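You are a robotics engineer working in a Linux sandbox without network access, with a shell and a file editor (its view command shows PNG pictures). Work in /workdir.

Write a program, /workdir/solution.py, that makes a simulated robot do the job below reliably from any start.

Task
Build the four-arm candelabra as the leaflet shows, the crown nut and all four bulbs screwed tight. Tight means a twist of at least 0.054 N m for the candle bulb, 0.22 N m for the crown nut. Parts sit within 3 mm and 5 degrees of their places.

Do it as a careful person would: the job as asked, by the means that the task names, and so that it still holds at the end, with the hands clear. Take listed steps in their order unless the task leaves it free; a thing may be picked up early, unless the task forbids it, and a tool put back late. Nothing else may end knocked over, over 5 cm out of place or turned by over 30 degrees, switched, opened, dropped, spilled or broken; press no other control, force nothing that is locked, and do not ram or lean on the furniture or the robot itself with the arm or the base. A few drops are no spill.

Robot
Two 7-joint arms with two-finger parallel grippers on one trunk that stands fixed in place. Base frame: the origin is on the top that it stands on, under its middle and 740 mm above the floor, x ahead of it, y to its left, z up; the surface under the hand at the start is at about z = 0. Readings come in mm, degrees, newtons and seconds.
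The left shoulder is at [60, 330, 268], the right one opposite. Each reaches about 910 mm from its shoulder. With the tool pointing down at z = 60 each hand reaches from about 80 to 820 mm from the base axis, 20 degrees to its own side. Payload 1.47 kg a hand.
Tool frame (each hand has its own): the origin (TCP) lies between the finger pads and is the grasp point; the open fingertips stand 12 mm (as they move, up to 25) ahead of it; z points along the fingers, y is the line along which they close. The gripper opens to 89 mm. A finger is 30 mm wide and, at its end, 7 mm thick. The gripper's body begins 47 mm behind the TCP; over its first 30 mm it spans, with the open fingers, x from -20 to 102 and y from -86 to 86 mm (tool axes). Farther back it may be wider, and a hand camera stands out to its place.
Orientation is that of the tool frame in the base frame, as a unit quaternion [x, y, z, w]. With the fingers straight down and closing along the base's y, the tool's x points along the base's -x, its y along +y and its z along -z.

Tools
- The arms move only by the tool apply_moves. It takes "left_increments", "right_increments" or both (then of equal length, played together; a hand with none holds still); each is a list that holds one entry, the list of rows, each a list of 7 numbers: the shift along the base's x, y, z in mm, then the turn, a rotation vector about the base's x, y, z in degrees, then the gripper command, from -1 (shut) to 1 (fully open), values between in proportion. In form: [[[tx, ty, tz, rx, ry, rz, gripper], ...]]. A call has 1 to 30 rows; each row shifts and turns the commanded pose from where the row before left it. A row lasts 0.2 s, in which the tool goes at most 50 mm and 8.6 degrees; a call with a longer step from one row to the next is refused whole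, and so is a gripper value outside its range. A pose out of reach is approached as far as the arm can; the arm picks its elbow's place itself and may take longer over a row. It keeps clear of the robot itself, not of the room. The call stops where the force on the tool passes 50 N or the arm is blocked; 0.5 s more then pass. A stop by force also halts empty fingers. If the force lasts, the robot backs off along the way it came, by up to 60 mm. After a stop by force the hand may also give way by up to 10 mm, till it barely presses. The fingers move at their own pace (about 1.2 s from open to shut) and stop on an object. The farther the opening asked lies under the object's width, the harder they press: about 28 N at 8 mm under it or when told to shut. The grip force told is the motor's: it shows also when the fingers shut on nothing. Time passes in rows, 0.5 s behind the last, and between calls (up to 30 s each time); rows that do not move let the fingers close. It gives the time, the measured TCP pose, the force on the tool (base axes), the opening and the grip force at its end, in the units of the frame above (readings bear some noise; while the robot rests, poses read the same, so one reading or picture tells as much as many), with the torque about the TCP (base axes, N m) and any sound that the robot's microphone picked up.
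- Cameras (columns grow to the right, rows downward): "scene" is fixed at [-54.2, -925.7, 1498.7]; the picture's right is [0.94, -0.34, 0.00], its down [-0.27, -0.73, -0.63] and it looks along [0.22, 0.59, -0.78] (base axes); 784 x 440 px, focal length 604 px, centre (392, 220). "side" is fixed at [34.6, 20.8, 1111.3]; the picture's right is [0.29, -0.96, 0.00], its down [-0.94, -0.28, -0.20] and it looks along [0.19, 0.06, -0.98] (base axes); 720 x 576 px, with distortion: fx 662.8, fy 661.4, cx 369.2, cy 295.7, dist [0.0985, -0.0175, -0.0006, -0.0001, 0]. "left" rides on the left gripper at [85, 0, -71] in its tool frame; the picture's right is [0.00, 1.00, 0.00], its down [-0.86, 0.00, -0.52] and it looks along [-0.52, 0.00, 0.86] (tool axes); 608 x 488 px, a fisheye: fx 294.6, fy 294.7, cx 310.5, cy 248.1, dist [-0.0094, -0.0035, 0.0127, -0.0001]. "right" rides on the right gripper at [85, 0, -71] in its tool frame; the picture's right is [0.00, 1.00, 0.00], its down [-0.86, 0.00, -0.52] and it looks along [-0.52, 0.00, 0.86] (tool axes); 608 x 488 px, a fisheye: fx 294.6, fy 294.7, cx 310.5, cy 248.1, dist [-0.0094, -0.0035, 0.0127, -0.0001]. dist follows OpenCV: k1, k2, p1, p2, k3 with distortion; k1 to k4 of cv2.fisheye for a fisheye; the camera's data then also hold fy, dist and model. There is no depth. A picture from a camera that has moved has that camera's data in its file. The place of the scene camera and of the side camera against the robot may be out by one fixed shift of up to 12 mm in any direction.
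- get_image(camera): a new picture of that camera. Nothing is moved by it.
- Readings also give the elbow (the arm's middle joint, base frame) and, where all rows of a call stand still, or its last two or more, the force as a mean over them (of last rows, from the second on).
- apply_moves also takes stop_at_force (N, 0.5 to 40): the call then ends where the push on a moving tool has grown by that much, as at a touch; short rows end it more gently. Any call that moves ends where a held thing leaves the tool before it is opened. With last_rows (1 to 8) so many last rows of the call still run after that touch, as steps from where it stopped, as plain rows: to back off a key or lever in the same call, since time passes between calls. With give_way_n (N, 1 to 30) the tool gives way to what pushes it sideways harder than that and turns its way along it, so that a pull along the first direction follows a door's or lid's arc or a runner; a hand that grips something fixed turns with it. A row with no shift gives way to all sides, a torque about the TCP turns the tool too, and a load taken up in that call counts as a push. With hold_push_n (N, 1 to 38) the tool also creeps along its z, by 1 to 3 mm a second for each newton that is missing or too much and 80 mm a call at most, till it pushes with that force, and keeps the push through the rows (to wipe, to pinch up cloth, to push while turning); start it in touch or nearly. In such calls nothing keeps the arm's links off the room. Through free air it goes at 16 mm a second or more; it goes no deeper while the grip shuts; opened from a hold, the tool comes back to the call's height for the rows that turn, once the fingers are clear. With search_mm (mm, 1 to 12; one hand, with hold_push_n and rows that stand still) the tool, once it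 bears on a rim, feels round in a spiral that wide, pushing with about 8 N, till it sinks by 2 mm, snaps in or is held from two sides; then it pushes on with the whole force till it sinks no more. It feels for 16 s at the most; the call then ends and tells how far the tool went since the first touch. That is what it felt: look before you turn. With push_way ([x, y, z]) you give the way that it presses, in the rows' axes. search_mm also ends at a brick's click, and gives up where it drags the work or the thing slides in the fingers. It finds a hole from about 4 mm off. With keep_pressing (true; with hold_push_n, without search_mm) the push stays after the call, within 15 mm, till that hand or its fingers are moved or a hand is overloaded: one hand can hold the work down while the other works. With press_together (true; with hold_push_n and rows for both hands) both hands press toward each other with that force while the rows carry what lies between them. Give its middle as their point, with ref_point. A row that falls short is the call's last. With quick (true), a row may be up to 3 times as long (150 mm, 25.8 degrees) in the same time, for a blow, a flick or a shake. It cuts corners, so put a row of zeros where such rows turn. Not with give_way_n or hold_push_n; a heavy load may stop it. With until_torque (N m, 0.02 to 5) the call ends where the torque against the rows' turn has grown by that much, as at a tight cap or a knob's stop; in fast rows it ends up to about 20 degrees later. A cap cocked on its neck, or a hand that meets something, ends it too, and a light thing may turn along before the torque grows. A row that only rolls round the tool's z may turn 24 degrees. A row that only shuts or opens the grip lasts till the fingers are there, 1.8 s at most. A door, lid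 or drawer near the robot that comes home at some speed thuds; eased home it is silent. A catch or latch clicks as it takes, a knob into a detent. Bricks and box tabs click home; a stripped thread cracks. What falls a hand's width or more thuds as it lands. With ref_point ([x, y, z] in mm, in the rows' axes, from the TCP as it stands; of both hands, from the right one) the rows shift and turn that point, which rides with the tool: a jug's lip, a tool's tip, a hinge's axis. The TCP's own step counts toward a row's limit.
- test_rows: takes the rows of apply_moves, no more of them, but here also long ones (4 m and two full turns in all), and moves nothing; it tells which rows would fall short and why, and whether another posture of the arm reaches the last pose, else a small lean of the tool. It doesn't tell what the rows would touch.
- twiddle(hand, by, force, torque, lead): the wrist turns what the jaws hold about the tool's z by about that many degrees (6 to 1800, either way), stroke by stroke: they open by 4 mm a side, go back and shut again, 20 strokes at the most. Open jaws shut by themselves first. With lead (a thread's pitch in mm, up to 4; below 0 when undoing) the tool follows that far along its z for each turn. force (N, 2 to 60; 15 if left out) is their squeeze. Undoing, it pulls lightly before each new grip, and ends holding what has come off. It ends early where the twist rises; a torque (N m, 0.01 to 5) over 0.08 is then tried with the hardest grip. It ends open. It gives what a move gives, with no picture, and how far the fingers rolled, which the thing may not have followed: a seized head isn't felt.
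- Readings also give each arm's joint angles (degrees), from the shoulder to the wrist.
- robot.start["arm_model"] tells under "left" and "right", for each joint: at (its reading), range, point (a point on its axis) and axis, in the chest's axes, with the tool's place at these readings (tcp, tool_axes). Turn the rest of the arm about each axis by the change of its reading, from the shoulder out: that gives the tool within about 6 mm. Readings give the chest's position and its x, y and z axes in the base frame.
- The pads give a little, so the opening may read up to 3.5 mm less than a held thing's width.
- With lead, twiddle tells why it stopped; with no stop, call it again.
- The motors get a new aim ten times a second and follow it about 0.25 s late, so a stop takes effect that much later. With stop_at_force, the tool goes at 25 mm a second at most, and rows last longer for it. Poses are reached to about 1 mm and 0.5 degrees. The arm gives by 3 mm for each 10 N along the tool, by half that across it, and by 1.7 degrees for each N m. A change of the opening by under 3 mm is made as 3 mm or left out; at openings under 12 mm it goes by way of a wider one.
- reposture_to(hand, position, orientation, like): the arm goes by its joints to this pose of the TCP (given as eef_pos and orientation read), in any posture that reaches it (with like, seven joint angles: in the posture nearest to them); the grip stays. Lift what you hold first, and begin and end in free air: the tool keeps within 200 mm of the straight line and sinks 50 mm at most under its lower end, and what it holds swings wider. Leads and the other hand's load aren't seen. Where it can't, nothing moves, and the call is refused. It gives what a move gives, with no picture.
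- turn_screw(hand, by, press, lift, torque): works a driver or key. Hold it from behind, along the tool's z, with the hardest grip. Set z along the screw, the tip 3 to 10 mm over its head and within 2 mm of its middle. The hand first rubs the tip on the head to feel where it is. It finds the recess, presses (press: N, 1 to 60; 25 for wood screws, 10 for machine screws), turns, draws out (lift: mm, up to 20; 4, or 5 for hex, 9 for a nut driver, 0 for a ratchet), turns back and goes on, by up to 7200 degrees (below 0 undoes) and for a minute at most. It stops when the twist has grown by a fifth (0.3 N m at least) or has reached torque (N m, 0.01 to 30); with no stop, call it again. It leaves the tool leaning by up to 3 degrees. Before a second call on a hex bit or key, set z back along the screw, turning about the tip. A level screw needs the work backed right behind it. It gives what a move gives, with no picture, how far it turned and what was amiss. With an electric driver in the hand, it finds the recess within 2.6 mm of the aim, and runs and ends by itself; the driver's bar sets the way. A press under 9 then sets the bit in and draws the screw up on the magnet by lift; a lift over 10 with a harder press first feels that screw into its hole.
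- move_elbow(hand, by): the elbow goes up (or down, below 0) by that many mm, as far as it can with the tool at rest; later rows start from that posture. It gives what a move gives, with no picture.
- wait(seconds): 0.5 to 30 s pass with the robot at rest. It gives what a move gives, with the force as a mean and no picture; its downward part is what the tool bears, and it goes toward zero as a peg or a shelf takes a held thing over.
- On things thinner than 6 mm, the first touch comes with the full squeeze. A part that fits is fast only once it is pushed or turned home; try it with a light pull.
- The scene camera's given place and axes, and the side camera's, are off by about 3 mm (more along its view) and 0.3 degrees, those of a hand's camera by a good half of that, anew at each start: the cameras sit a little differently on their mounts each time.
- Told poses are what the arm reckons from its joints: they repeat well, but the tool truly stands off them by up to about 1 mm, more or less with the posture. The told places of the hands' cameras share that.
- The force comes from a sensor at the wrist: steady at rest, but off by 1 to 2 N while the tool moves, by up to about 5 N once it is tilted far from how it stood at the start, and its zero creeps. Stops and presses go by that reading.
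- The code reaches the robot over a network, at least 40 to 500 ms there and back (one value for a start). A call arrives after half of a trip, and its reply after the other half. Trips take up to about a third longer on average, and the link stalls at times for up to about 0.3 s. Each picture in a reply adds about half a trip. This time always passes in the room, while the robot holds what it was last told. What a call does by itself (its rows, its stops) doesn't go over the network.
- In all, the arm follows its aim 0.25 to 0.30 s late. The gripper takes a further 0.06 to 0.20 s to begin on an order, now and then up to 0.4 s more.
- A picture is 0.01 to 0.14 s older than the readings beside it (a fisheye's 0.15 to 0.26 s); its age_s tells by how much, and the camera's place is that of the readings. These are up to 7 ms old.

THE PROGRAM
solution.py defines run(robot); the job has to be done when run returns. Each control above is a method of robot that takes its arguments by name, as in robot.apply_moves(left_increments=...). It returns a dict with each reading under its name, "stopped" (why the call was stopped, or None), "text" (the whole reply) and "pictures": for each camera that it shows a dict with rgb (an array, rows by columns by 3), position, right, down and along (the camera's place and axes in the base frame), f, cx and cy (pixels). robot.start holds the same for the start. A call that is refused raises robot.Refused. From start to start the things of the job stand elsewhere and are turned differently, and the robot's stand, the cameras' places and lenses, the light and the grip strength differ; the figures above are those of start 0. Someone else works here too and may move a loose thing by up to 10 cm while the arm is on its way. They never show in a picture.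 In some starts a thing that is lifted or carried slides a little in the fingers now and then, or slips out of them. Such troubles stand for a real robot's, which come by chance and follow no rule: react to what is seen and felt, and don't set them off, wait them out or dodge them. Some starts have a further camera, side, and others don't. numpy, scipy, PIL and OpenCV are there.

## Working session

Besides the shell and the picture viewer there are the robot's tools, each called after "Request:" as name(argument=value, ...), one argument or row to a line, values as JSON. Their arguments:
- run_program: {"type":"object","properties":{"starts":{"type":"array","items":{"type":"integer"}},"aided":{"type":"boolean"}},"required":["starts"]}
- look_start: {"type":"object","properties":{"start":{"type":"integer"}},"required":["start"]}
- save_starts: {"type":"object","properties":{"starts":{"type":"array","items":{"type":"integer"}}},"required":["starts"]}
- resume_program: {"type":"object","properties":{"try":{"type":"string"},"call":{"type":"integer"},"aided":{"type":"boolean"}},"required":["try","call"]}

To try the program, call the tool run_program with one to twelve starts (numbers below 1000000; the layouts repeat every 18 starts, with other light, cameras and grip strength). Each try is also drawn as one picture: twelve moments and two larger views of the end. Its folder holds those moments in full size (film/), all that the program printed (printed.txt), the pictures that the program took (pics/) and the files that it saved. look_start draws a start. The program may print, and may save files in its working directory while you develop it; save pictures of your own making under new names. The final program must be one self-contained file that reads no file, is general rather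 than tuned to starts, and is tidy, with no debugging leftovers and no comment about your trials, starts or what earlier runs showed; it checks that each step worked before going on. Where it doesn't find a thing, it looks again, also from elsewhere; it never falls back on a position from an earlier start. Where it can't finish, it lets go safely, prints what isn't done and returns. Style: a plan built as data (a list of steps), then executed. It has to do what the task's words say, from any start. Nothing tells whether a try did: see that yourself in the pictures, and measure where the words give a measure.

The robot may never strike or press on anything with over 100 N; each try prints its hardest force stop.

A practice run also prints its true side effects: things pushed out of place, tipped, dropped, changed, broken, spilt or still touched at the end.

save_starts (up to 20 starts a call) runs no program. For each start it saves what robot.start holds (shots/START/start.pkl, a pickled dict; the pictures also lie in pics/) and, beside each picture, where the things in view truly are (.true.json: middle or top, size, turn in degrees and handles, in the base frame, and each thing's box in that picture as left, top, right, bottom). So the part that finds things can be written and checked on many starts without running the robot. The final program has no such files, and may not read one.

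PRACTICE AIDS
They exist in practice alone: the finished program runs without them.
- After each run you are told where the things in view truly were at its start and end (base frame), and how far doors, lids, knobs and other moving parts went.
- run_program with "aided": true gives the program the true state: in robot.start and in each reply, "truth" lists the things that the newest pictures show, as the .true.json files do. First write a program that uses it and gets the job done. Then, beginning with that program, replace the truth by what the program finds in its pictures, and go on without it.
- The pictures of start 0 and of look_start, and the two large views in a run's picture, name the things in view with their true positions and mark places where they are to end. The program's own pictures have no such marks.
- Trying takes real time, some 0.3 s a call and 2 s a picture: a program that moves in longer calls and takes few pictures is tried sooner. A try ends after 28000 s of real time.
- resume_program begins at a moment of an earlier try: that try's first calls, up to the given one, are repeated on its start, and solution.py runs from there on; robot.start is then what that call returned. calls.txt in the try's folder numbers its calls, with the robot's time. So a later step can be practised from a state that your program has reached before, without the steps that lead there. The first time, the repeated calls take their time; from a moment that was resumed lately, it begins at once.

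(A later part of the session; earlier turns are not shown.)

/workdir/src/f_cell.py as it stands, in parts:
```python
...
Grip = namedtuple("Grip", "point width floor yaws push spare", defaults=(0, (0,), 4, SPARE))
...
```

Request:
run_program(
  starts=[1,2,3,4,5,7,8,14],
)

```text
start 1: the program ran to its end; ended at 5148 s after 3220 calls; force stops 0; side effects: none; picture: runs/031_start1/film.png
truly, at the start (base frame, mm): candelabra stand middle [334.0, -14.0, 55.0], turned -31.0 degrees; candelabra arm middle [417.0, 390.0, 54.0], turned 163.0 degrees; enamel drip cup middle [150.0, 274.0, 7.0], turned -103.0 degrees; candle sleeve middle [281.0, -159.0, 19.0], turned -70.0 degrees; candelabra arm middle [399.0, 333.0, 54.0], turned 163.0 degrees; enamel drip cup middle [248.0, 369.0, 7.0], turned -80.0 degrees; candle sleeve middle [200.0, -222.0, 19.0], turned -103.0 degrees; candelabra arm middle [382.0, 275.0, 54.0], turned 163.0 degrees; enamel drip cup middle [164.0, 140.0, 7.0], turned -113.0 degrees; candle sleeve middle [242.0, -283.0, 19.0], turned -82.0 degrees; candelabra arm middle [365.0, 218.0, 54.0], turned 163.0 degrees; enamel drip cup middle [239.0, 184.0, 7.0], turned -84.0 degrees; candle sleeve middle [344.0, -341.0, 19.0], turned -72.0 degrees; candle bulb middle [441.0, -206.0, 51.0], turned 80.0 degrees; candle bulb middle [431.0, -265.0, 51.0], turned 80.0 degrees; candle bulb middle [420.0, -325.0, 51.0], turned 80.0 degrees
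truly, at the end (base frame, mm): candelabra stand middle [333.0, -14.0, 55.0], turned -31.0 degrees; candelabra arm middle [275.0, 22.0, 104.0], turned 148.0 degrees; enamel drip cup middle [276.0, -107.0, 111.0], turned -91.0 degrees; candle sleeve middle [504.0, -615.0, 19.0], turned -135.0 degrees; candelabra arm middle [369.0, 45.0, 104.0], turned 59.0 degrees; enamel drip cup middle [241.0, 43.0, 111.0], turned -53.0 degrees; candle sleeve middle [240.0, 43.0, 127.0], turned 77.0 degrees; candelabra arm middle [298.0, -73.0, 104.0], turned -122.0 degrees; enamel drip cup middle [390.0, 79.0, 111.0], turned 169.0 degrees; candle sleeve middle [426.0, -71.0, 127.0], turned -68.0 degrees; candelabra arm middle [392.0, -50.0, 104.0], turned -32.0 degrees; enamel drip cup middle [426.0, -71.0, 111.0], turned 52.0 degrees; candle sleeve middle [277.0, -107.0, 127.0], turned -12.0 degrees; candle bulb middle [276.0, -107.0, 172.0], turned 21.0 degrees; candle bulb middle [390.0, 79.0, 173.0], turned 3.0 degrees; candle bulb middle [426.0, -72.0, 172.0], turned -24.0 degrees
{'set in arm 1': 1, 'set on the crown nut': 5, 'set on drip cup 1': 6, 'set on sleeve 1': 1, 'set on sleeve 4': 4, 'set in bulb 2': 5}
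set in arm 1: the arm slipped out of the fingers
set in arm 4: the arm could not be brought to a seat as it was held
set on the crown nut: the crown nut slipped out of the fingers
set on the crown nut: the crown nut is not where it was
set on drip cup 1: the drip cup slipped out of the fingers
set on sleeve 1: the sleeve slipped out of the fingers
set on sleeve 4: no sleeve is in reach
set on sleeve 4: the sleeve could not be brought to a seat as it was held
set on sleeve 4: no sleeve is in reach
set on sleeve 4: no sleeve was found
set on sleeve 4: no sleeve is in reach
set on sleeve 4: the sleeve did not go in
screw bulb 1 tight: the bulb did not stay on its seat
set in bulb 2: the bulb slipped out of the fingers
The candelabra is built.

start 2: the program ran to its end; ended at 4836 s after 3496 calls; force stops 0; side effects: candel bulb on the floor; picture: runs/031_start2/film.png
truly, at the start (base frame, mm): candelabra stand middle [313.0, 23.0, 55.0], turned -74.0 degrees; candelabra arm middle [405.0, 363.0, 54.0], turned -178.0 degrees; enamel drip cup middle [164.0, 290.0, 7.0], turned -73.0 degrees; candle sleeve middle [360.0, -142.0, 19.0], turned -84.0 degrees; candelabra arm middle [408.0, 303.0, 54.0], turned -178.0 degrees; enamel drip cup middle [127.0, 205.0, 7.0], turned -118.0 degrees; candle sleeve middle [322.0, -260.0, 19.0], turned -73.0 degrees; candelabra arm middle [410.0, 244.0, 54.0], turned -178.0 degrees; enamel drip cup middle [281.0, 253.0, 7.0], turned -81.0 degrees; candle sleeve middle [343.0, -189.0, 19.0], turned -97.0 degrees; candelabra arm middle [413.0, 184.0, 54.0], turned -178.0 degrees; enamel drip cup middle [234.0, 182.0, 7.0], turned -86.0 degrees; candle sleeve middle [304.0, -410.0, 19.0], turned -94.0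 degrees; candle bulb middle [467.0, -127.0, 51.0], turned 86.0 degrees; candle bulb middle [463.0, -187.0, 51.0], turned 86.0 degrees; candle bulb middle [458.0, -247.0, 51.0], turned 86.0 degrees
truly, at the end (base frame, mm): candelabra stand middle [313.0, 23.0, 55.0], turned -74.0 degrees; candelabra arm middle [332.0, -43.0, 104.0], turned -74.0 degrees; enamel drip cup middle [342.0, -82.0, 111.0], turned 110.0 degrees; candle sleeve middle [209.0, -7.0, 127.0], turned -8.0 degrees; candelabra arm middle [247.0, 4.0, 104.0], turned -164.0 degrees; enamel drip cup middle [209.0, -7.0, 111.0], turned -10.0 degrees; candle sleeve middle [343.0, -82.0, 127.0], turned 139.0 degrees; candelabra arm middle [379.0, 42.0, 104.0], turned 16.0 degrees; enamel drip cup middle [284.0, 128.0, 111.0], turned 173.0 degrees; candle sleeve middle [418.0, 53.0, 127.0], turned 41.0 degrees; candelabra arm middle [294.0, 89.0, 104.0], turned 105.0 degrees; enamel drip cup middle [418.0, 53.0, 111.0], turned 0.0 degrees; candle sleeve middle [160.0, -630.0, 13.0], turned -89.0 degrees; candle bulb middle [116.0, 156.0, 17.0], turned 107.0 degrees; candle bulb middle [418.0, 53.0, 173.0], turned 14.0 degrees; candle bulb middle [284.0, 128.0, 172.0], turned -18.0 degrees
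{'set in arm 4': 5, 'set on drip cup 2': 7, 'set on sleeve 3': 4, 'set in bulb 1': 7, 'set in bulb 2': 3}
set in arm 4: the arm slipped out of the fingers
set in arm 4: the arm was not made out between the fingers
set in arm 4: the arm was not made out between the fingers
set on the crown nut: the crown nut is not where it was
set on drip cup 2: the drip cup slipped out of the fingers
set on sleeve 3: the sleeve slipped out of the fingers
set on sleeve 4: no sleeve is in reach
set on sleeve 4: the sleeve could not be brought to a seat as it was held
set on sleeve 4: no sleeve is in reach
set on sleeve 4: no sleeve is in reach
set on sleeve 4: no sleeve is in reach
set on sleeve 4: no sleeve is in reach
set in bulb 1: the bulb slipped out of the fingers
set in bulb 1: the candelabra is not where it was
set in bulb 1: the candelabra is not where it was
set in bulb 2: the bulb slipped out of the fingers
set in bulb 3: the bulb has moved between the fingers
screw bulb 3 tight: the fingers did not close on the part
screw bulb 3 tight: the fingers did not close on the part
screw bulb 3 tight: the fingers did not close on the part
screw bulb 3 tight: the fingers did not close on the part
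screw bulb 3 tight: the fingers did not close on the part
screw bulb 3 tight: the fingers did not close on the part
Not done: screw bulb 3 tight; set in bulb 4; screw bulb 4 tight

start 3: the program ran to its end; ended at 4277 s after 2665 calls; force stops 0; side effects: none; picture: runs/031_start3/film.png
truly, at the start (base frame, mm): candelabra stand middle [297.0, 37.0, 55.0], turned -38.0 degrees; candelabra arm middle [358.0, 375.0, 54.0], turned -179.0 degrees; enamel drip cup middle [112.0, 423.0, 7.0], turned -65.0 degrees; candle sleeve middle [261.0, -159.0, 19.0], turned -68.0 degrees; candelabra arm middle [359.0, 316.0, 54.0], turned -179.0 degrees; enamel drip cup middle [209.0, 393.0, 7.0], turned -119.0 degrees; candle sleeve middle [235.0, -245.0, 19.0], turned -112.0 degrees; candelabra arm middle [361.0, 256.0, 54.0], turned -179.0 degrees; enamel drip cup middle [98.0, 177.0, 7.0], turned -94.0 degrees; candle sleeve middle [171.0, -285.0, 19.0], turned -92.0 degrees; candelabra arm middle [362.0, 196.0, 54.0], turned -179.0 degrees; enamel drip cup middle [239.0, 196.0, 7.0], turned -71.0 degrees; candle sleeve middle [255.0, -362.0, 19.0], turned -72.0 degrees; candle bulb middle [415.0, -141.0, 51.0], turned 67.0 degrees; candle bulb middle [392.0, -196.0, 51.0], turned 67.0 degrees; candle bulb middle [369.0, -251.0, 51.0], turned 67.0 degrees
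truly, at the end (base frame, mm): candelabra stand middle [297.0, 37.0, 55.0], turned -38.0 degrees; candelabra arm middle [339.0, 91.0, 104.0], turned 52.0 degrees; enamel drip cup middle [211.0, 104.0, 111.0], turned 101.0 degrees; candle sleeve middle [364.0, 124.0, 127.0], turned 45.0 degrees; candelabra arm middle [243.0, 80.0, 104.0], turned 141.0 degrees; enamel drip cup middle [382.0, -31.0, 111.0], turned 37.0 degrees; candle sleeve middle [382.0, -31.0, 127.0], turned -136.0 degrees; candelabra arm middle [350.0, -6.0, 104.0], turned -39.0 degrees; enamel drip cup middle [364.0, 123.0, 111.0], turned -87.0 degrees; candle sleeve middle [229.0, -49.0, 127.0], turned -72.0 degrees; candelabra arm middle [254.0, -17.0, 104.0], turned -128.0 degrees; enamel drip cup middle [229.0, -49.0, 111.0], turned -172.0 degrees; candle sleeve middle [211.0, 104.0, 127.0], turned 31.0 degrees; candle bulb middle [364.0, 123.0, 172.0], turned -149.0 degrees; candle bulb middle [382.0, -31.0, 173.0], turned -54.0 degrees; candle bulb middle [211.0, 105.0, 173.0], turned -27.0 degrees
{'set in arm 2': 1, 'set on the crown nut': 1, 'set on drip cup 4': 5, 'set on sleeve 3': 3, 'set in bulb 2': 2, 'set in bulb 3': 1}
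set in arm 2: the arm slipped out of the fingers
set in arm 4: the arm is not where it was
set in arm 4: the arm could not be brought to a seat as it was held
set on the crown nut: the crown nut slipped out of the fingers
set on drip cup 4: the drip cup slipped out of the fingers
set on sleeve 3: the sleeve slipped out of the fingers
set on sleeve 4: the sleeve could not be brought to a seat as it was held
set on sleeve 4: no sleeve is in reach
set on sleeve 4: no sleeve is in reach
set on sleeve 4: no sleeve was found
set in bulb 2: the bulb slipped out of the fingers
set in bulb 3: the bulb slipped out of the fingers
screw bulb 3 tight: the bulb did not stay on its seat
The candelabra is built.

start 4: the program ran to its end; ended at 5789 s after 4015 calls; force stops 0; side effects: none; picture: runs/031_start4/film.png
truly, at the start (base frame, mm): candelabra stand middle [259.0, 12.0, 55.0], turned -21.0 degrees; candelabra arm middle [355.0, 397.0, 54.0], turned 172.0 degrees; enamel drip cup middle [114.0, 485.0, 7.0], turned -118.0 degrees; candle sleeve middle [220.0, -131.0, 19.0], turned -121.0 degrees; candelabra arm middle [347.0, 337.0, 54.0], turned 172.0 degrees; enamel drip cup middle [161.0, 361.0, 7.0], turned -85.0 degrees; candle sleeve middle [269.0, -150.0, 19.0], turned -90.0 degrees; candelabra arm middle [339.0, 278.0, 54.0], turned 172.0 degrees; enamel drip cup middle [129.0, 221.0, 7.0], turned -92.0 degrees; candle sleeve middle [151.0, -230.0, 19.0], turned -58.0 degrees; candelabra arm middle [330.0, 218.0, 54.0], turned 172.0 degrees; enamel drip cup middle [210.0, 199.0, 7.0], turned -83.0 degrees; candle sleeve middle [320.0, -300.0, 19.0], turned -115.0 degrees; candle bulb middle [410.0, -124.0, 51.0], turned 94.0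 degrees; candle bulb middle [414.0, -184.0, 51.0], turned 94.0 degrees; candle bulb middle [418.0, -244.0, 51.0], turned 94.0 degrees
truly, at the end (base frame, mm): candelabra stand middle [259.0, 12.0, 55.0], turned -21.0 degrees; candelabra arm middle [323.0, -13.0, 104.0], turned -21.0 degrees; enamel drip cup middle [219.0, -90.0, 111.0], turned 8.0 degrees; candle sleeve middle [219.0, -90.0, 127.0], turned -7.0 degrees; candelabra arm middle [195.0, 36.0, 104.0], turned 159.0 degrees; enamel drip cup middle [158.0, 51.0, 111.0], turned -137.0 degrees; candle sleeve middle [158.0, 51.0, 127.0], turned -93.0 degrees; candelabra arm middle [234.0, -52.0, 104.0], turned -112.0 degrees; enamel drip cup middle [299.0, 113.0, 111.0], turned -52.0 degrees; candle sleeve middle [299.0, 114.0, 127.0], turned 117.0 degrees; candelabra arm middle [284.0, 76.0, 104.0], turned 69.0 degrees; enamel drip cup middle [361.0, -28.0, 111.0], turned -59.0 degrees; candle sleeve middle [361.0, -28.0, 127.0], turned 57.0 degrees; candle bulb middle [166.0, -588.0, 17.0], turned -88.0 degrees; candle bulb middle [219.0, -90.0, 172.0], turned 12.0 degrees; candle bulb middle [157.0, 51.0, 172.0], turned -107.0 degrees
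{'set in arm 3': 5, 'set on the crown nut': 3, 'set on drip cup 2': 2, 'set on sleeve 1': 5, 'set in bulb 1': 2}
set in arm 3: the arm slipped out of the fingers
set in arm 4: the arm could not be brought to a seat as it was held
set on the crown nut: the crown nut slipped out of the fingers
set on drip cup 2: the drip cup slipped out of the fingers
set on drip cup 4: the drip cup could not be brought to a seat as it was held
set on sleeve 1: the sleeve slipped out of the fingers
set on sleeve 4: the sleeve could not be brought to a seat as it was held
set on sleeve 4: no sleeve is in reach
set in bulb 1: the bulb slipped out of the fingers
set in bulb 4: the bulb could not be brought to a seat as it was held
set in bulb 4: no bulb was found
set in bulb 4: the bulb is not where it was
set in bulb 4: no bulb was found
set in bulb 4: no bulb was found
set in bulb 4: no bulb was found
The candelabra is built.

start 5: the program ran to its end; ended at 1881 s after 1610 calls; force stops 0; side effects: none; picture: runs/031_start5/film.png
truly, at the start (base frame, mm): candelabra stand middle [309.0, 9.0, 55.0], turned -30.0 degrees; candelabra arm middle [398.0, 414.0, 54.0], turned -175.0 degrees; enamel drip cup middle [177.0, 432.0, 7.0], turned -86.0 degrees; candle sleeve middle [323.0, -220.0, 19.0], turned -94.0 degrees; candelabra arm middle [404.0, 354.0, 54.0], turned -175.0 degrees; enamel drip cup middle [175.0, 278.0, 7.0], turned -80.0 degrees; candle sleeve middle [274.0, -275.0, 19.0], turned -73.0 degrees; candelabra arm middle [409.0, 295.0, 54.0], turned -175.0 degrees; enamel drip cup middle [323.0, 154.0, 7.0], turned -106.0 degrees; candle sleeve middle [236.0, -335.0, 19.0], turned -86.0 degrees; candelabra arm middle [415.0, 235.0, 54.0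], turned -175.0 degrees; enamel drip cup middle [164.0, 130.0, 7.0], turned -102.0 degrees; candle sleeve middle [230.0, -406.0, 19.0], turned -53.0 degrees; candle bulb middle [465.0, -158.0, 51.0], turned 70.0 degrees; candle bulb middle [444.0, -214.0, 51.0], turned 70.0 degrees; candle bulb middle [423.0, -271.0, 51.0], turned 70.0 degrees
truly, at the end (base frame, mm): candelabra stand middle [309.0, 9.0, 55.0], turned -30.0 degrees; candelabra arm middle [249.0, 43.0, 103.0], turned 150.0 degrees; enamel drip cup middle [177.0, 432.0, 7.0], turned -86.0 degrees; candle sleeve middle [323.0, -220.0, 19.0], turned -94.0 degrees; candelabra arm middle [433.0, 635.0, 9.0], turned 133.0 degrees; enamel drip cup middle [175.0, 278.0, 7.0], turned -80.0 degrees; candle sleeve middle [274.0, -275.0, 19.0], turned -73.0 degrees; candelabra arm middle [275.0, -51.0, 103.0], turned -120.0 degrees; enamel drip cup middle [323.0, 154.0, 7.0], turned -106.0 degrees; candle sleeve middle [236.0, -335.0, 19.0], turned -86.0 degrees; candelabra arm middle [344.0, 69.0, 103.0], turned 60.0 degrees; enamel drip cup middle [164.0, 130.0, 7.0], turned -102.0 degrees; candle sleeve middle [230.0, -406.0, 19.0], turned -53.0 degrees; candle bulb middle [465.0, -158.0, 51.0], turned 70.0 degrees; candle bulb middle [444.0, -214.0, 51.0], turned 70.0 degrees; candle bulb middle [423.0, -271.0, 51.0], turned 70.0 degrees
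{'set in arm 3': 1, 'set on the crown nut': 2, 'set on drip cup 3': 7, 'set on sleeve 2': 4, 'set on sleeve 4': 4, 'set in bulb 2': 2, 'set in bulb 1': 1}
set in arm 3: the arm slipped out of the fingers
set in arm 4: the fingers did not close on the part
set in arm 4: the fingers did not close on the part
set in arm 4: the arm could not be brought to a seat as it was held
set in arm 4: no arm was found
set in arm 4: no arm was found
set in arm 4: no arm was found
Not done: set in arm 4; set on the crown nut; screw the crown nut tight; set on drip cup 1; set on drip cup 2; set on drip cup 3; set on drip cup 4; set on sleeve 1; set on sleeve 2; set on sleeve 3; set on sleeve 4; set in bulb 1; screw bulb 1 tight; set in bulb 2; screw bulb 2 tight; set in bulb 3; screw bulb 3 tight; set in bulb 4; screw bulb 4 tight

start 7: the program ran to its end; ended at 3308 s after 2099 calls; force stops 0; side effects: none; picture: runs/031_start7/film.png
truly, at the start (base frame, mm): candelabra stand middle [325.0, 3.0, 55.0], turned -52.0 degrees; candelabra arm middle [394.0, 360.0, 54.0], turned 178.0 degrees; enamel drip cup middle [368.0, 451.0, 7.0], turned -122.0 degrees; candle sleeve middle [453.0, -134.0, 19.0], turned -101.0 degrees; candelabra arm middle [392.0, 300.0, 54.0], turned 178.0 degrees; enamel drip cup middle [254.0, 374.0, 7.0], turned -82.0 degrees; candle sleeve middle [324.0, -170.0, 19.0], turned -79.0 degrees; candelabra arm middle [390.0, 240.0, 54.0], turned 178.0 degrees; enamel drip cup middle [151.0, 195.0, 7.0], turned -107.0 degrees; candle sleeve middle [211.0, -283.0, 19.0], turned -75.0 degrees; candelabra arm middle [387.0, 180.0, 54.0], turned 178.0 degrees; enamel drip cup middle [162.0, 87.0, 7.0], turned -68.0 degrees; candle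 sleeve middle [346.0, -313.0, 19.0], turned -65.0 degrees; candle bulb middle [417.0, -207.0, 51.0], turned 103.0 degrees; candle bulb middle [431.0, -265.0, 51.0], turned 103.0 degrees; candle bulb middle [445.0, -324.0, 51.0], turned 103.0 degrees
truly, at the end (base frame, mm): candelabra stand middle [325.0, 3.0, 55.0], turned -52.0 degrees; candelabra arm middle [366.0, -52.0, 104.0], turned -54.0 degrees; enamel drip cup middle [411.0, 69.0, 111.0], turned -99.0 degrees; candle sleeve middle [258.0, 89.0, 127.0], turned 127.0 degrees; candelabra arm middle [379.0, 45.0, 104.0], turned 37.0 degrees; enamel drip cup middle [238.0, -64.0, 111.0], turned -27.0 degrees; candle sleeve middle [239.0, -64.0, 127.0], turned 20.0 degrees; candelabra arm middle [271.0, -39.0, 104.0], turned -142.0 degrees; enamel drip cup middle [390.0, -84.0, 111.0], turned -100.0 degrees; candle sleeve middle [390.0, -84.0, 127.0], turned 21.0 degrees; candelabra arm middle [283.0, 57.0, 104.0], turned 127.0 degrees; enamel drip cup middle [258.0, 89.0, 111.0], turned -131.0 degrees; candle sleeve middle [411.0, 69.0, 127.0], turned -13.0 degrees; candle bulb middle [390.0, -84.0, 173.0], turned 40.0 degrees; candle bulb middle [411.0, 69.0, 172.0], turned -19.0 degrees; candle bulb middle [238.0, -64.0, 172.0], turned -6.0 degrees
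{'set in arm 4': 5, 'set on drip cup 3': 6, 'set on sleeve 2': 5, 'set in bulb 1': 2}
set in arm 1: the arm has moved between the fingers
set in arm 4: the arm slipped out of the fingers
set in arm 4: the arm slipped out of the fingers
set in arm 4: the arm could not be brought to a seat as it was held
set on drip cup 3: the drip cup slipped out of the fingers
set on sleeve 1: the fingers did not close on the part
set on sleeve 2: the sleeve slipped out of the fingers
set on sleeve 4: no sleeve is in reach
set on sleeve 4: the sleeve could not be brought to a seat as it was held
set in bulb 1: the bulb slipped out of the fingers
The candelabra is built.

start 8: the program ran to its end; ended at 4552 s after 3622 calls; force stops 0; side effects: none; picture: runs/031_start8/film.png
truly, at the start (base frame, mm): candelabra stand middle [343.0, 72.0, 55.0], turned -19.0 degrees; candelabra arm middle [414.0, 443.0, 54.0], turned -179.0 degrees; enamel drip cup middle [151.0, 388.0, 7.0], turned -128.0 degrees; candle sleeve middle [311.0, -69.0, 19.0], turned -114.0 degrees; candelabra arm middle [416.0, 383.0, 54.0], turned -179.0 degrees; enamel drip cup middle [239.0, 420.0, 7.0], turned -109.0 degrees; candle sleeve middle [296.0, -171.0, 19.0], turned -84.0 degrees; candelabra arm middle [417.0, 323.0, 54.0], turned -179.0 degrees; enamel drip cup middle [184.0, 307.0, 7.0], turned -91.0 degrees; candle sleeve middle [306.0, -224.0, 19.0], turned -125.0 degrees; candelabra arm middle [418.0, 263.0, 54.0], turned -179.0 degrees; enamel drip cup middle [135.0, 169.0, 7.0], turned -86.0 degrees; candle sleeve middle [232.0, -316.0, 19.0], turned -76.0 degrees; candle bulb middle [405.0, -112.0, 51.0], turned 102.0 degrees; candle bulb middle [417.0, -170.0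, 51.0], turned 102.0 degrees; candle bulb middle [430.0, -229.0, 51.0], turned 102.0 degrees
truly, at the end (base frame, mm): candelabra stand middle [343.0, 72.0, 55.0], turned -19.0 degrees; candelabra arm middle [278.0, 95.0, 103.0], turned 161.0 degrees; enamel drip cup middle [379.0, 176.0, 109.0], turned 75.0 degrees; candle sleeve middle [379.0, 176.0, 125.0], turned -162.0 degrees; candelabra arm middle [366.0, 137.0, 103.0], turned 71.0 degrees; enamel drip cup middle [239.0, 107.0, 109.0], turned 11.0 degrees; candle sleeve middle [239.0, 108.0, 125.0], turned 43.0 degrees; candelabra arm middle [409.0, 49.0, 103.0], turned -19.0 degrees; enamel drip cup middle [307.0, -32.0, 109.0], turned 0.0 degrees; candle sleeve middle [307.0, -32.0, 125.0], turned 125.0 degrees; candelabra arm middle [320.0, 7.0, 103.0], turned -109.0 degrees; enamel drip cup middle [447.0, 36.0, 109.0], turned -138.0 degrees; candle sleeve middle [448.0, 36.0, 125.0], turned -8.0 degrees; candle bulb middle [379.0, 178.0, 170.0], turned -78.0 degrees; candle bulb middle [238.0, 108.0, 170.0], turned -68.0 degrees; candle bulb middle [307.0, -33.0, 170.0], turned -96.0 degrees
{'set in arm 2': 2, 'set on the crown nut': 5, 'set on drip cup 2': 5, 'set on sleeve 2': 5, 'set in bulb 1': 4}
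set in arm 2: the arm slipped out of the fingers
set in arm 4: the arm could not be brought to a seat as it was held
set on the crown nut: the crown nut slipped out of the fingers
set on the crown nut: no crown nut was found
set on the crown nut: no crown nut was found
set on the crown nut: no crown nut was found
set on the crown nut: no crown nut was found
set on the crown nut: no crown nut was found
set on drip cup 2: the drip cup slipped out of the fingers
set on drip cup 2: the place for the drip cup was not seen
set on drip cup 3: the fingers did not close on the part
set on drip cup 3: the drip cup is not where it was
set on drip cup 3: the drip cup did not stay on its seat
set on sleeve 2: the sleeve slipped out of the fingers
set in bulb 1: the bulb slipped out of the fingers
set in bulb 4: the bulb could not be brought to a seat as it was held
The candelabra is built.

start 14: the program ran to its end; ended at 1427 s after 1198 calls; force stops 0; side effects: none; picture: runs/031_start14/film.png
truly, at the start (base frame, mm): candelabra stand middle [379.0, 181.0, 55.0], turned -115.0 degrees; candelabra arm middle [712.0, 446.0, 54.0], turned 132.0 degrees; enamel drip cup middle [502.0, 594.0, 7.0], turned -170.0 degrees; candle sleeve middle [242.0, 96.0, 19.0], turned -169.0 degrees; candelabra arm middle [667.0, 406.0, 54.0], turned 132.0 degrees; enamel drip cup middle [440.0, 478.0, 7.0], turned -139.0 degrees; candle sleeve middle [187.0, 11.0, 19.0], turned -135.0 degrees; candelabra arm middle [623.0, 366.0, 54.0], turned 132.0 degrees; enamel drip cup middle [376.0, 439.0, 7.0], turned -150.0 degrees; candle sleeve middle [103.0, 53.0, 19.0], turned -127.0 degrees; candelabra arm middle [578.0, 326.0, 54.0], turned 132.0 degrees; enamel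 drip cup middle [428.0, 336.0, 7.0], turned -153.0 degrees; candle sleeve middle [78.0, -83.0, 19.0], turned -125.0 degrees; candle bulb middle [311.0, 8.0, 51.0], turned 61.0 degrees; candle bulb middle [282.0, -44.0, 51.0], turned 61.0 degrees; candle bulb middle [253.0, -97.0, 51.0], turned 61.0 degrees
truly, at the end (base frame, mm): candelabra stand middle [345.0, 233.0, 55.0], turned -112.0 degrees; candelabra arm middle [278.0, 258.0, 113.0], turned 158.0 degrees; enamel drip cup middle [502.0, 594.0, 7.0], turned -170.0 degrees; candle sleeve middle [242.0, 96.0, 19.0], turned -169.0 degrees; candelabra arm middle [319.0, 169.0, 103.0], turned -112.0 degrees; enamel drip cup middle [440.0, 478.0, 7.0], turned -139.0 degrees; candle sleeve middle [187.0, 11.0, 19.0], turned -135.0 degrees; candelabra arm middle [295.0, -271.0, 11.0], turned 1.0 degrees; enamel drip cup middle [376.0, 439.0, 7.0], turned -150.0 degrees; candle sleeve middle [103.0, 53.0, 19.0], turned -127.0 degrees; candelabra arm middle [371.0, 297.0, 106.0], turned 68.0 degrees; enamel drip cup middle [428.0, 336.0, 7.0], turned -153.0 degrees; candle sleeve middle [78.0, -83.0, 19.0], turned -125.0 degrees; candle bulb middle [315.0, 6.0, 51.0], turned 56.0 degrees; candle bulb middle [286.0, -49.0, 51.0], turned 54.0 degrees; candle bulb middle [255.0, -98.0, 51.0], turned 60.0 degrees
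{'set in arm 2': 6, 'set on drip cup 4': 6, 'set on sleeve 4': 5, 'set on sleeve 3': 2, 'set in bulb 2': 7, 'set in bulb 4': 5}
set in arm 2: the arm has moved between the fingers
set in arm 2: the arm slipped out of the fingers
set in arm 3: the arm did not go in
set in arm 4: the arm slipped out of the fingers
set in arm 4: the arm slipped out of the fingers
set in arm 4: the arm could not be brought to a seat as it was held
set in arm 4: the arm is not where it was
set in arm 4: the arm is not where it was
set in arm 4: the arm is not where it was
Not done: set in arm 4; set on the crown nut; screw the crown nut tight; set on drip cup 1; set on drip cup 2; set on drip cup 3; set on drip cup 4; set on sleeve 1; set on sleeve 2; set on sleeve 3; set on sleeve 4; set in bulb 1; screw bulb 1 tight; set in bulb 2; screw bulb 2 tight; set in bulb 3; screw bulb 3 tight; set in bulb 4; screw bulb 4 tight
```

```bash
cd /workdir; cat > dev/lg.sh <<'E'
#!/bin/bash
# lg.sh run from to
grep -v "^   \. \|# pic\|GAUGE\|SIGHT\|TRACK\|PRESSED\|TWIDDLED\|STROKE" /workdir/runs/$1/log.txt | awk -v a="$2" -v b="$3" 'index($0,a){f=1} f&&b!=""&&index($0,b){exit} f{print}' | sed -e 's/^SURVEY.*/SURVEY/' -e 's/ hand would fall short://' -e 's/Grip(point=array//' -e 's/width=np.float64//' | cut -c1-${4:-150} | uniq -c | sed 's/^ *1 //'
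E
chmod +x dev/lg.sh; dev/lg.sh 031_start5 "DROPPED arm" "STEP set in arm 4 5"; echo; dev/lg.sh 031_start4 "STEP set in bulb 4 0" "STEP set in bulb 4 5"
```

```text
DROPPED arm [447.5 358.3 173.5]
FAILED set in arm 3 the arm slipped out of the fingers
   STAYED arm 0.09 0.24 [ 1.2 -1.3  0.2]
   STAYED arm 0.1 0.16 [1.8 1.  0.9]
   TRACES arm [90  1  0]
   LOCATE arm 0.76 [406.7 318.7  32.9] 90.11 9.34
SURVEY
STEP set in arm 3 1
TAKE arm left [398.2 414.4  54.6] [437.2 417.9  61.6 185.   -0.1   2.5] 32.28 
   MEASURE 0.62 [446.2 418.1  36. ] [   3.8   -0.  -174.7]
   MEASURE 0.71 [445.8 418.3  36. ] [   3.3    0.5 -174.7]
SET arm 2 [284.1  23.4 109.1 150.4  -0.1   0.7] 3.07
   TOUCH [ 0.2  0.2 19.4]
   STAYED arm 0.66 0.66 [ 0.8  0.2 -0.9]
STEP set in arm 4 0
TAKE arm left [406.7 318.7  32.9] [364.8 313.1  39.1 120.8   0.    0. ] 36.35 ([86.4, -0.5, 38. ]), (48.617970424217276), floor=0, yaws=(0,), push=0, 
   MEASURE 0.74 [456.4 326.9  44.5] [ -30.8 -123.9  126.9]
   MEASURE 0.78 [456.3 326.8  44.3] [ -30.4 -123.8  126.9]
FAILED set in arm 4 the fingers did not close on the part
   STAYED arm 0.1 0.16 [ 2.4  0.9 -0. ]
   TRACES arm [110   0]
   LOCATE arm 0.8 [397.5 330.1  33.9] 86.85 10.37
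SURVEY
STEP set in arm 4 1
TAKE arm left [397.5 330.1  33.9] [362.  356.1  40.2 305.4  -0.    0. ] 40.94 ([69.7, -0. , -4.7]), (48.61479029740303), floor=0, yaws=(0,), push=0, s
   MEASURE 0.71 [433.7 367.1  43.7] [  -6.8  109.4 -110.7]
   MEASURE 0.8 [433.9 367.   43.6] [  -6.8  110.1 -110.7]
FAILED set in arm 4 the fingers did not close on the part
   STAYED arm 0.11 0.18 [ 2.7 -0.3  0.4]
   TRACES arm [115   0]
   LOCATE arm 0.76 [404.6 313.6  33.2] 87.07 9.01
SURVEY
STEP set in arm 4 2
TAKE arm left [404.6 313.6  33.2] [365.9 307.4  40.7 283.3   0.    0. ] 33.03 ([87.8, -0.9, 18. ]), (27.934957891000977), floor=0, yaws=(0,), push=0, 
   MEASURE 0.72 [445.4 344.6  43.9] [   1.   113.2 -114.1]
   MEASURE 0.74 [445.4 344.4  43.8] [   0.4  114.  -113.7]
FAILED set in arm 4 the arm could not be brought to a seat as it was held
   STAYED arm 0.11 0.26 [ 1.7 -2.1 -0.3]
   TRACES arm [8 1 1 1 0]
   LOCATE arm 0.29 [497.3 591.1  30.5] 125.13 -27.05
   LOCATE arm 0.24 [487.9 600.5  53. ] 104.79 -5.11
SURVEY
   STAYED arm 0.09 0.24 [ 1.3 -0.8  0.1]
   TRACES arm [1 1 1 0]
SURVEY
   STAYED arm 0.1 0.16 [2.7 1.4 0.2]
   TRACES arm [2 1 0]
SURVEY
STEP set in arm 4 3
FAILED set in arm 4 no arm was found
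   STAYED arm 0.11 0.18 [ 2.7 -0.4  0.2]
   TRACES arm [1 0]
SURVEY
   STAYED arm 0.11 0.26 [ 2.2 -1.6 -0.4]
   TRACES arm [7 1 1 0]
SURVEY
   STAYED arm 0.09 0.24 [ 1.5 -1.2  0.4]
   TRACES arm [1 1 0]
SURVEY
STEP set in arm 4 4
FAILED set in arm 4 no arm was found
   STAYED arm 0.1 0.16 [ 2.1  1.9 -0.6]
   TRACES arm [2 1 1 0]
SURVEY
   STAYED arm 0.11 0.18 [ 2.7 -0.8  0.7]
   TRACES arm [1 0]
SURVEY
   STAYED arm 0.1 0.26 [ 1.6 -1.9 -0.6]
   TRACES arm [7 1 0]
SURVEY

STEP set in bulb 4 0
TAKE bulb right [455.2 -91.9  17.9] [ 438.5  -49.1   32.1 -248.7    0.     0. ] 30.73 ([0. , 0. , 5.1]), (12.800000000000068), floor=0, yaws=(0,), pus
   MEASURE 0.87 [438.8 -52.3  18.8] [ 93.5 -24.7  57.1]
   MEASURE 0.92 [439.1 -51.8  18.2] [ 92.6 -24.6  57.3]
   SLID 0.72 [-0.2  0.5 -0.3] [-0.2 -2.3  0. ]
FAILED set in bulb 4 the bulb could not be brought to a seat as it was held
   STAYED bulb 0.28 0.14 [-0.   0.5  1.7]
   TRACES bulb [3 1 0]
SURVEY
   STAYED bulb 0.26 0.2 [-0.7  1.8 -1.3]
   TRACES bulb [39  7  6  6  4  4  1  1]
   LOCATE bulb 0.43 [483.2 -38.2  21.5] 69.8 1.69
   LOCATE bulb 0.3 [480.6 -41.1  23.3] 90.69 5.38
SURVEY
   STAYED bulb 0.22 0.18 [-4.3  4.9  0.4]
   TRACES bulb [60  2  2  1  1  0]
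   LOCATE bulb 0.33 [487.8 -31.3  12. ] 97.86 -6.4
   LOCATE bulb 0.32 [480.5 -13.   18.5] 83.0 0.54
SURVEY
STEP set in bulb 4 1
FAILED set in bulb 4 no bulb was found
   STAYED bulb 0.23 0.15 [-1.1 -0.1 -1.2]
   TRACES bulb [76 15  8  5  2  2  1  1]
   LOCATE bulb 0.3 [466.3 -12.6  22.6] 81.88 4.62
   LOCATE bulb 0.25 [161.9  97.  154.8] 142.51 119.47
   LOCATE bulb 0.62 [ 80.7   2.1 146.7] 26.61 106.94
   LOCATE bulb 0.33 [480.4 -12.1  14.4] 74.99 -4.34
SURVEY
   STAYED bulb 0.27 0.15 [0.2 0.2 1.2]
   TRACES bulb [1 1 0]
      2 SURVEY
STEP set in bulb 4 2
TAKE bulb right [ 182.  -580.5   51. ] [ 181.9 -580.1   65.7 -345.1   -1.8    0.3] 27.02 
   MEASURE 0.11 [ 182.1 -581.9    8. ] [-1.8 -0.2 -0.1]
FAILED set in bulb 4 the bulb is not where it was
   STAYED bulb 0.28 0.17 [ 0.3 -0.9 -0.7]
   TRACES bulb [64  1  1  1  1  0]
   LOCATE bulb 0.4 [477.2   9.6  14. ] 78.55 -4.39
   LOCATE bulb 0.23 [479.    2.7  15.8] 77.02 -2.8
SURVEY
   STAYED bulb 0.24 0.15 [-1.   0.3 -0.3]
   TRACES bulb [70  7  6  5  5  3  2  1]
   LOCATE bulb 0.26 [461.8 -27.1  17.2] 89.18 -0.62
   LOCATE bulb 0.31 [480.6 -12.5  15.6] 80.2 -2.59
SURVEY
   STAYED bulb 0.26 0.14 [0.2 0.3 1.3]
   TRACES bulb [1 1 1 1 0]
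SURVEY
STEP set in bulb 4 3
FAILED set in bulb 4 no bulb was found
   STAYED bulb 0.32 0.18 [ 0.7  1.2 -0.8]
   TRACES bulb [42  6  5  3  3  1  1  1]
   LOCATE bulb 0.48 [485.9  11.7  10.5] 85.06 -7.19
   LOCATE bulb 0.39 [480.5  29.9  22.5] 87.06 4.67
SURVEY
   STAYED bulb 0.3 0.17 [ 0.2 -1.3 -0.1]
   TRACES bulb [67  4  2  1  0]
   LOCATE bulb 0.36 [477.4   6.2  12.5] 80.71 -5.71
   LOCATE bulb 0.28 [478.8  17.   23.5] 92.2 5.6
SURVEY
   STAYED bulb 0.22 0.14 [-0.3 -0.1  0.4]
   TRACES bulb [72  9  8  5  5  2  2  1]
   LOCATE bulb 0.32 [476.7   2.6  13.1] 78.96 -5.34
   LOCATE bulb 0.56 [ 81.6  -0.9 148.7] 24.95 108.52
   LOCATE bulb 0.36 [162.9  45.1 117.5] 42.63 83.58
   LOCATE bulb 0.27 [478.2 -12.7  18.7] 81.51 0.68
SURVEY
STEP set in bulb 4 4
FAILED set in bulb 4 no bulb was found
   STAYED bulb 0.27 0.14 [0.5 0.3 1.4]
   TRACES bulb [1 0]
SURVEY
   STAYED bulb 0.29 0.2 [ 0.7  0.6 -2.3]
   TRACES bulb [48  5  5  3  3  1  1  1]
   LOCATE bulb 0.43 [484.    5.   16.2] 81.18 -1.93
   LOCATE bulb 0.2 [477.4  -6.1  15. ] 77.98 -3.48
SURVEY
   STAYED bulb 0.28 0.17 [ 0.2 -1.2 -0.2]
   TRACES bulb [63  1  1  1  1  0]
   LOCATE bulb 0.32 [486.6 -22.5  15.8] 72.11 -3.15
   LOCATE bulb 0.26 [479.1  17.   24.6] 89.33 6.81
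SURVEY
```

```bash
cd /workdir; dev/lg.sh 031_start1 "STEP set on sleeve 4 0" "STEP set in bulb 1" 170 | awk '/unreachable/{n++; if(n%3!=1) next} {print}' | head -90
```

```text
STEP set on sleeve 4 0
FAILED set on sleeve 4 no sleeve is in reach
   STAYED sleeve 0.34 0.02 [-0.5 -3.3  0.9]
   TRACES sleeve [79  2  2  1  1  1  0]
   LOCATE sleeve 0.86 [187.   47.7  13.5] 86.39 -0.18
SURVEY
STEP set on sleeve 4 1
TAKE sleeve right [187.   47.7  13.6] [ 182.7   39.    29.  -116.4    0.    25. ] 22.49 ([ 1.9,  0.1, 19.2]), (45.574171666523526), floor=0, yaws=(0,), push=0, spare=10)
   MEASURE 0.9 [206.6  49.   12.4] [-121.3   -8.7  129.5]
   MEASURE 0.88 [207.1  48.7  12.6] [-121.8   -8.2  128.7]
FAILED set on sleeve 4 the sleeve could not be brought to a seat as it was held
   STAYED sleeve 0.25 0.02 [ 0.1 -0.3  0.2]
   TRACES sleeve [83 36 15  1  1  0]
   LOCATE sleeve 0.47 [  81.3 -649.    21.8] 145.09 -0.16
   LOCATE sleeve 0.62 [ 153.9 -632.3   14.2] 67.27 -4.1
   LOCATE sleeve 0.35 [ 79.1 639.3  37.6] 83.07 23.24
   LOCATE sleeve 0.36 [ 149.5 -643.9   19.8] 67.69 1.28
SURVEY
   STAYED sleeve 0.33 0.04 [-1.  -2.6  1.1]
   TRACES sleeve [15  3  3  1  1  1  0]
   LOCATE sleeve 0.35 [ 165.5 -668.5   53.9] 157.13 32.08
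   LOCATE sleeve 0.22 [ 153.1 -658.7   24.7] 128.78 3.2
      2 SURVEY
STEP set on sleeve 4 2
FAILED set on sleeve 4 no sleeve is in reach
   STAYED sleeve 0.33 0.01 [-0.4 -3.2  1.2]
   TRACES sleeve [6 1 1 1 0]
SURVEY
   STAYED sleeve 0.22 0.01 [ 0.2  0.1 -0.4]
   TRACES sleeve [77 37 15  1  1  0]
   LOCATE sleeve 0.51 [  80.1 -652.2   22.9] 159.71 1.72
   LOCATE sleeve 0.61 [ 153.4 -633.3   13. ] 61.48 -6.52
   LOCATE sleeve 0.31 [ 87.7 636.1  48.1] 57.53 28.06
   LOCATE sleeve 0.36 [ 148.5 -646.9   20.7] 89.85 8.15
SURVEY
   STAYED sleeve 0.37 0.04 [-0.6 -2.8  1.5]
   TRACES sleeve [16  5  4  2  2  1  1  0]
   LOCATE sleeve 0.33 [ 166.7 -666.8   38.5] 161.38 16.92
   LOCATE sleeve 0.23 [ 159.1 -660.4   19.4] 99.49 4.03
SURVEY
STEP set on sleeve 4 3
FAILED set on sleeve 4 no sleeve was found
SURVEY
STEP set on sleeve 4 4
FAILED set on sleeve 4 no sleeve is in reach
   STAYED sleeve 0.37 0.02 [-0.4 -2.9  1.5]
   TRACES sleeve [8 1 1 1 0]
   LOCATE sleeve 0.14 [ 143.7 -660.8   68. ] 157.0 46.23
   LOCATE sleeve 0.2 [ 151.  -660.1   31. ] 73.15 13.51
SURVEY
   STAYED sleeve 0.22 0.02 [0.1 0.7 0.2]
   TRACES sleeve [78 38 11  1  1  1  1  1]
   LOCATE sleeve 0.48 [  81.4 -650.5   26.1] 28.84 4.12
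   LOCATE sleeve 0.79 [ 151.1 -631.3   12.7] 85.25 -1.1
SURVEY
STEP set on sleeve 4 5
TAKE sleeve right [ 151.1 -631.3   13.8] [ 165.8 -648.    30.4 -228.6   -0.   -39.8] 38.45 
   MEASURE 0.74 [ 165.1 -645.5   12.6] [ -7.6 -92.6 -64.6]
   MEASURE 0.72 [ 165.9 -646.3   13.1] [ -7.5 -94.  -63.6]
   SLID 0.67 [-0.6 -0.   0.6] [ 0.   2.2 -0. ]
SET sleeve 1 [404.5  70.2 148.2 -31.4  -0.2  52.9] 6.75
   SLID 0.78 [-0.8  0.1  1.1] [-0.   5.3  0. ]
   TOUCH [-0.   0.  40.8]
   SEARCHED [-1.9  1.7 22.3]
   TOUCH [ 1.2 -0.1 40.8]
   SEARCHED [-1.7  2.  22.2]
   TOUCH [ 0.1  1.  40.8]
   SEARCHED [-1.4  1.9 23.5]
FAILED set on sleeve 4 the sleeve did not go in
GAVE UP set on sleeve 4
```

```bash
cd /workdir; dev/lg.sh 031_start14 "STEP set in arm 2 0" "STEP set in arm 4 5" 140 | grep -v "STAYED arm 0.[01]"
```

```text
STEP set in arm 2 0
TAKE arm left [624.4 366.5  55.1] [650.3 337.3  61.7 131.5  -0.2   1.9] 31.23 
   MEASURE 0.69 [654.5 330.9  36. ] [ -1.7   0.3 131.4]
   MEASURE 0.71 [654.1 330.6  36. ] [ -1.6   0.9 131.5]
SET arm 3 [334.6 206.5 109.9 248.1  -0.2  -0.8] 2.4
   SLID 0.71 [ 0.8 -0.1 -0.3] [-0.2  1.7 -0. ]
FAILED set in arm 2 the arm has moved between the fingers
DROPPED arm [315.1 159.8 304.9]
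FAILED set in arm 2 the arm slipped out of the fingers
   TRACES arm [128   1   0]
   LOCATE arm 0.75 [238.  -26.1  19. ] 132.46 -1.43
SURVEY
STEP set in arm 2 2
TAKE arm left [668.4 406.8  55.3] [694.4 377.7  61.7 131.7   0.    1.7] 31.75 
   MEASURE 0.77 [698.9 370.6  36. ] [ -1.8   0.4 131.4]
   MEASURE 0.75 [698.5 370.3  36. ] [ -1.4   0.9 131.3]
SET arm 3 [334.8 206.9 110.4 248.3  -0.7  -0.2] 2.28
   TOUCH [ 0.5 -0.1 20.5]
   SEARCHED [-0.7 -1.9 -0.8]
   STAYED arm 0.64 0.65 [ 0.9 -0.6 -0.5]
STEP set in arm 3 0
TAKE arm left [713.8 446.8  55. ] [739.7 417.5  61.7 131.4  -0.3   2.1] 34.89 
   MEASURE 0.73 [743.6 410.3  36. ] [ -1.6   0.5 131.4]
   MEASURE 0.69 [743.6 410.5  36. ] [ -1.4   1.  131.5]
SET arm 2 [319.5 243.5 110.5 158.1   0.    0.8] 4.77
   TOUCH [ 1.5  0.2 20.4]
   SEARCHED [ 0.2 -2.7 19.9]
   TOUCH [ 2.7  0.3 20.2]
   SEARCHED [-2.8  0.8  8.3]
   TOUCH [ 1.5  1.3 19.7]
   SEARCHED [-4.   0.6 11.7]
FAILED set in arm 3 the arm did not go in
   STAYED arm 0.54 0.53 [1.9 0.7 7.1]
   TRACES arm [5 1 1 0]
SURVEY
STEP set in arm 3 1
STEP set in arm 4 0
TAKE arm right [237.4 -25.3  20.5] [258.2   6.3  56.1 -45.    0.    0. ] 33.59 ([88.5, -2. , 17.8]), (27.874805715782287), floor=0, yaws=(0,
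   MEASURE 0.66 [211.8 -70.7  16.8] [-117.4  -60.    -2.4]
   MEASURE 0.73 [211.7 -70.2  16.6] [-117.8  -60.3   -3.4]
FAILED set in arm 4 the arm slipped out of the fingers
   TRACES arm [141   2   1   1   1   1   0]
   LOCATE arm 0.74 [247.  -14.9  19.3] 132.61 -1.33
SURVEY
STEP set in arm 4 1
TAKE arm left [247.  -14.9  20.6] [257.3  -5.4  57.1 -18.1   0.    0. ] 34.72 ([73. , -4.2,  4.8]), (62.95754287933867), floor=0, yaws=(0,),
   MEASURE 0.78 [218.4 -58.2  17.7] [-120.3  -56.6   -3.9]
   MEASURE 0.87 [218.7 -58.5  17.4] [-120.2  -56.9   -4.5]
FAILED set in arm 4 the arm slipped out of the fingers
   TRACES arm [52 12  3  2  1  1  0]
   LOCATE arm 0.28 [250.9 -12.   12.5] 157.46 -35.44
   LOCATE arm 0.61 [251.3  -0.2  25.8] 98.22 2.69
SURVEY
STEP set in arm 4 2
TAKE arm right [251.3  -0.2  23.1] [ 272.7   38.4   46.9 -249.5  -20.     8.4] 109.82 
   MEASURE 0.65 [217.  -35.8   9.8] [-92.8 -32.9  -1.1]
   MEASURE 0.65 [216.8 -36.4   9.8] [-92.8 -33.1  -1. ]
FAILED set in arm 4 the arm could not be brought to a seat as it was held
   TRACES arm [185   2   0]
   LOCATE arm 0.76 [ 295.7 -269.8    9.8] 90.05 -1.54
SURVEY
STEP set in arm 4 3
TAKE arm left [ 295.7 -269.8   11.3] [ 335.  -239.2   32.6   88.9   -3.8   35. ] 57.09 
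TAKE arm right [ 295.7 -269.8   11.3] [ 335.  -239.2   32.6  -91.1    3.8  -35. ] 57.41 
   MEASURE 0.55 [ 247.9 -289.1    7.5] [-89.1  -4.9  -2. ]
   MEASURE 0.4 [ 247.9 -289.1    7.5] [-89.1  -4.9  -2. ]
FAILED set in arm 4 the arm is not where it was
   TRACES arm [116   7   2   1   0]
   LOCATE arm 0.71 [ 294.3 -268.6   11.3] 90.73 0.48
SURVEY
STEP set in arm 4 4
TAKE arm left [ 294.3 -268.6   10.8] [ 333.3 -237.8   32.8   88.8   -4.5   35.7] 56.97 
TAKE arm right [ 294.3 -268.6   10.8] [ 333.3 -237.8   32.8  -91.2    4.5  -35.7] 57.24 
   MEASURE 0.51 [ 247.6 -289.     6.7] [-90.2  -5.1  -3. ]
   MEASURE 0.41 [ 247.6 -289.     6.7] [-90.2  -5.1  -3. ]
FAILED set in arm 4 the arm is not where it was
   TRACES arm [155   4   2   2   2   1   0]
   LOCATE arm 0.77 [ 295.2 -269.7   10.7] 89.93 -0.71
SURVEY
```

```bash
cd /workdir; dev/lg.sh 031_start8 "DROPPED crown" "STEP set on the crown nut 2" 140; dev/lg.sh 031_start8 "DROPPED drip" "STEP set on drip cup 4" 140 | grep -v "LOCATE crown\|TRACES crown\|STAYED crown\|SURVEY"| head -50
```

```text
DROPPED crown nut [294.7  -2.6 179.8]
FAILED set on the crown nut the crown nut slipped out of the fingers
   STAYED crown nut 0.4 0.81 [-0.6  0.7 -4.2]
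   TRACES crown nut [1 1 1 1 0]
SURVEY
   STAYED crown nut 0.37 0.9 [-0.6  0.1 -4.2]
   TRACES crown nut [2 0]
SURVEY
   STAYED crown nut 0.41 0.91 [ 1.2 -0.6 -4. ]
   TRACES crown nut [2 1 0]
SURVEY
STEP set on the crown nut 1
FAILED set on the crown nut no crown nut was found
   STAYED crown nut 0.35 0.88 [ 0.1 -0.  -5.4]
   TRACES crown nut [3 0]
SURVEY
   STAYED crown nut 0.36 0.8 [ 0.1  0.6 -3.7]
   TRACES crown nut [1 1 0]
SURVEY
   STAYED crown nut 0.4 0.9 [-0.2 -0.2 -4.5]
   TRACES crown nut [1 0]
SURVEY
DROPPED drip cup [381.6 219.1 196. ]
FAILED set on drip cup 2 the drip cup slipped out of the fingers
   STAYED drip cup 0.0 0.0 [0.1 0.1 0.1]
   STAYED drip cup 0.0 0.0 [ 0.1 -0.4 -0.2]
   STAYED drip cup 0.01 0.0 [ 0.2  1.  -0.4]
   TRACES drip cup [43  0]
   LOCATE drip cup 0.82 [194.1 267.6  24.3] 90.88 0.07
STEP set on drip cup 2 1
TAKE drip cup left [149.8 388.    7. ] [150.7 388.5  30.1 210.4  -0.  -25. ] 33.03 
   MEASURE 0.81 [150.2 387.5   0. ] [0.  0.  0.4]
   MEASURE 0.74 [150.3 387.7   0. ] [ 0.   0.  -0.7]
SET drip cup 1 [379.5 174.5 132.3 160.7   0.  -25.1] 2.51
FAILED set on drip cup 2 the place for the drip cup was not seen
STEP set on drip cup 2 2
SET drip cup 1 [379.4 174.6 132.3  55.7  -0.  -25.1] 2.51
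   TOUCH [0.9 0.1 0.3]
   STAYED drip cup 0.71 0.77 [ 1.7 -0.8 -1.8]
STEP set on drip cup 3 0
TAKE drip cup left [194.1 267.6  24.2] [181.6 249.3  37.7  55.6  -0.  -35.9] 38.54 
TAKE drip cup left [194.1 267.6  24.2] [181.6 249.3  37.7 235.6   0.   35.9] 38.54 
TAKE drip cup left [183.6 307.6   7. ] [185.1 310.5  30.2  61.9   0.   45. ] 38.8 
   unreachable left [185.1 310.5  30.2  61.9   0.   45. ] left row 8 (row 8: the arm would meet the robot's body; short by 20.0 mm and 0.0 d
TAKE drip cup left [183.6 307.6   7. ] [185.1 310.5  30.2 241.9   0.  -45. ] 38.8 
   unreachable left [185.1 310.5  30.2 241.9   0.  -45. ] left row 6 (row 6: the arm would meet the robot's body; short by 20.0 mm and 0.0 d
TAKE drip cup left [194.1 267.6  24.2] [190.8 260.3  46.6  70.6  -0.  -45. ] 32.85 ([4.6, 0.1, 9.4]), (48.797050823761694), floor=0, yaws=(0
   MEASURE 0.75 [196.8 270.7  24.4] [  88.4   75.4 -109.1]
   MEASURE 0.58 [196.4 270.2  24.4] [  89.8   74.9 -109.7]
FAILED set on drip cup 3 the fingers did not close on the part
STEP set on drip cup 3 1
TAKE drip cup left [191.4 279.3   7. ] [192.  278.4  30.1 120.1   0.  -25. ] 32.91 
   MEASURE 0.51 [192.1 281.9   0. ] [0. 0. 0.]
   MEASURE 0.3 [192.1 281.9   0. ] [0. 0. 0.]
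FAILED set on drip cup 3 the drip cup is not where it was
   STAYED drip cup 0.0 0.0 [-0.2  0.4 -0.4]
   STAYED drip cup 0.01 0.0 [ 0.7 -0.4  0.3]
   TRACES drip cup [57  0]
   LOCATE drip cup 0.81 [195.6 277.9  14.3] 31.75 -0.29
STEP set on drip cup 3 2
TAKE drip cup left [195.6 277.9  14.5] [196.  273.2  33.3 275.1  -0.   31.8] 29.3 
   MEASURE 0.85 [194.1 282.    8.6] [  13.    37.6 -129.3]
   MEASURE 0.83 [194.3 282.    8.6] [  13.1   37.6 -129.8]
SET drip cup 2 [244.3 108.3 127.4 190.8   0.8  -0. ] 0.08
   TOUCH [ 0.6 -0.3  0.9]
   STAYED drip cup 0.04 0.39 [4.3 3.9 2.8]
FAILED set on drip cup 3 the drip cup did not stay on its seat
   STAYED drip cup 0.75 0.63 [ 1.7  0.7 -1.6]
   TRACES drip cup []
STEP set on drip cup 3 3
```

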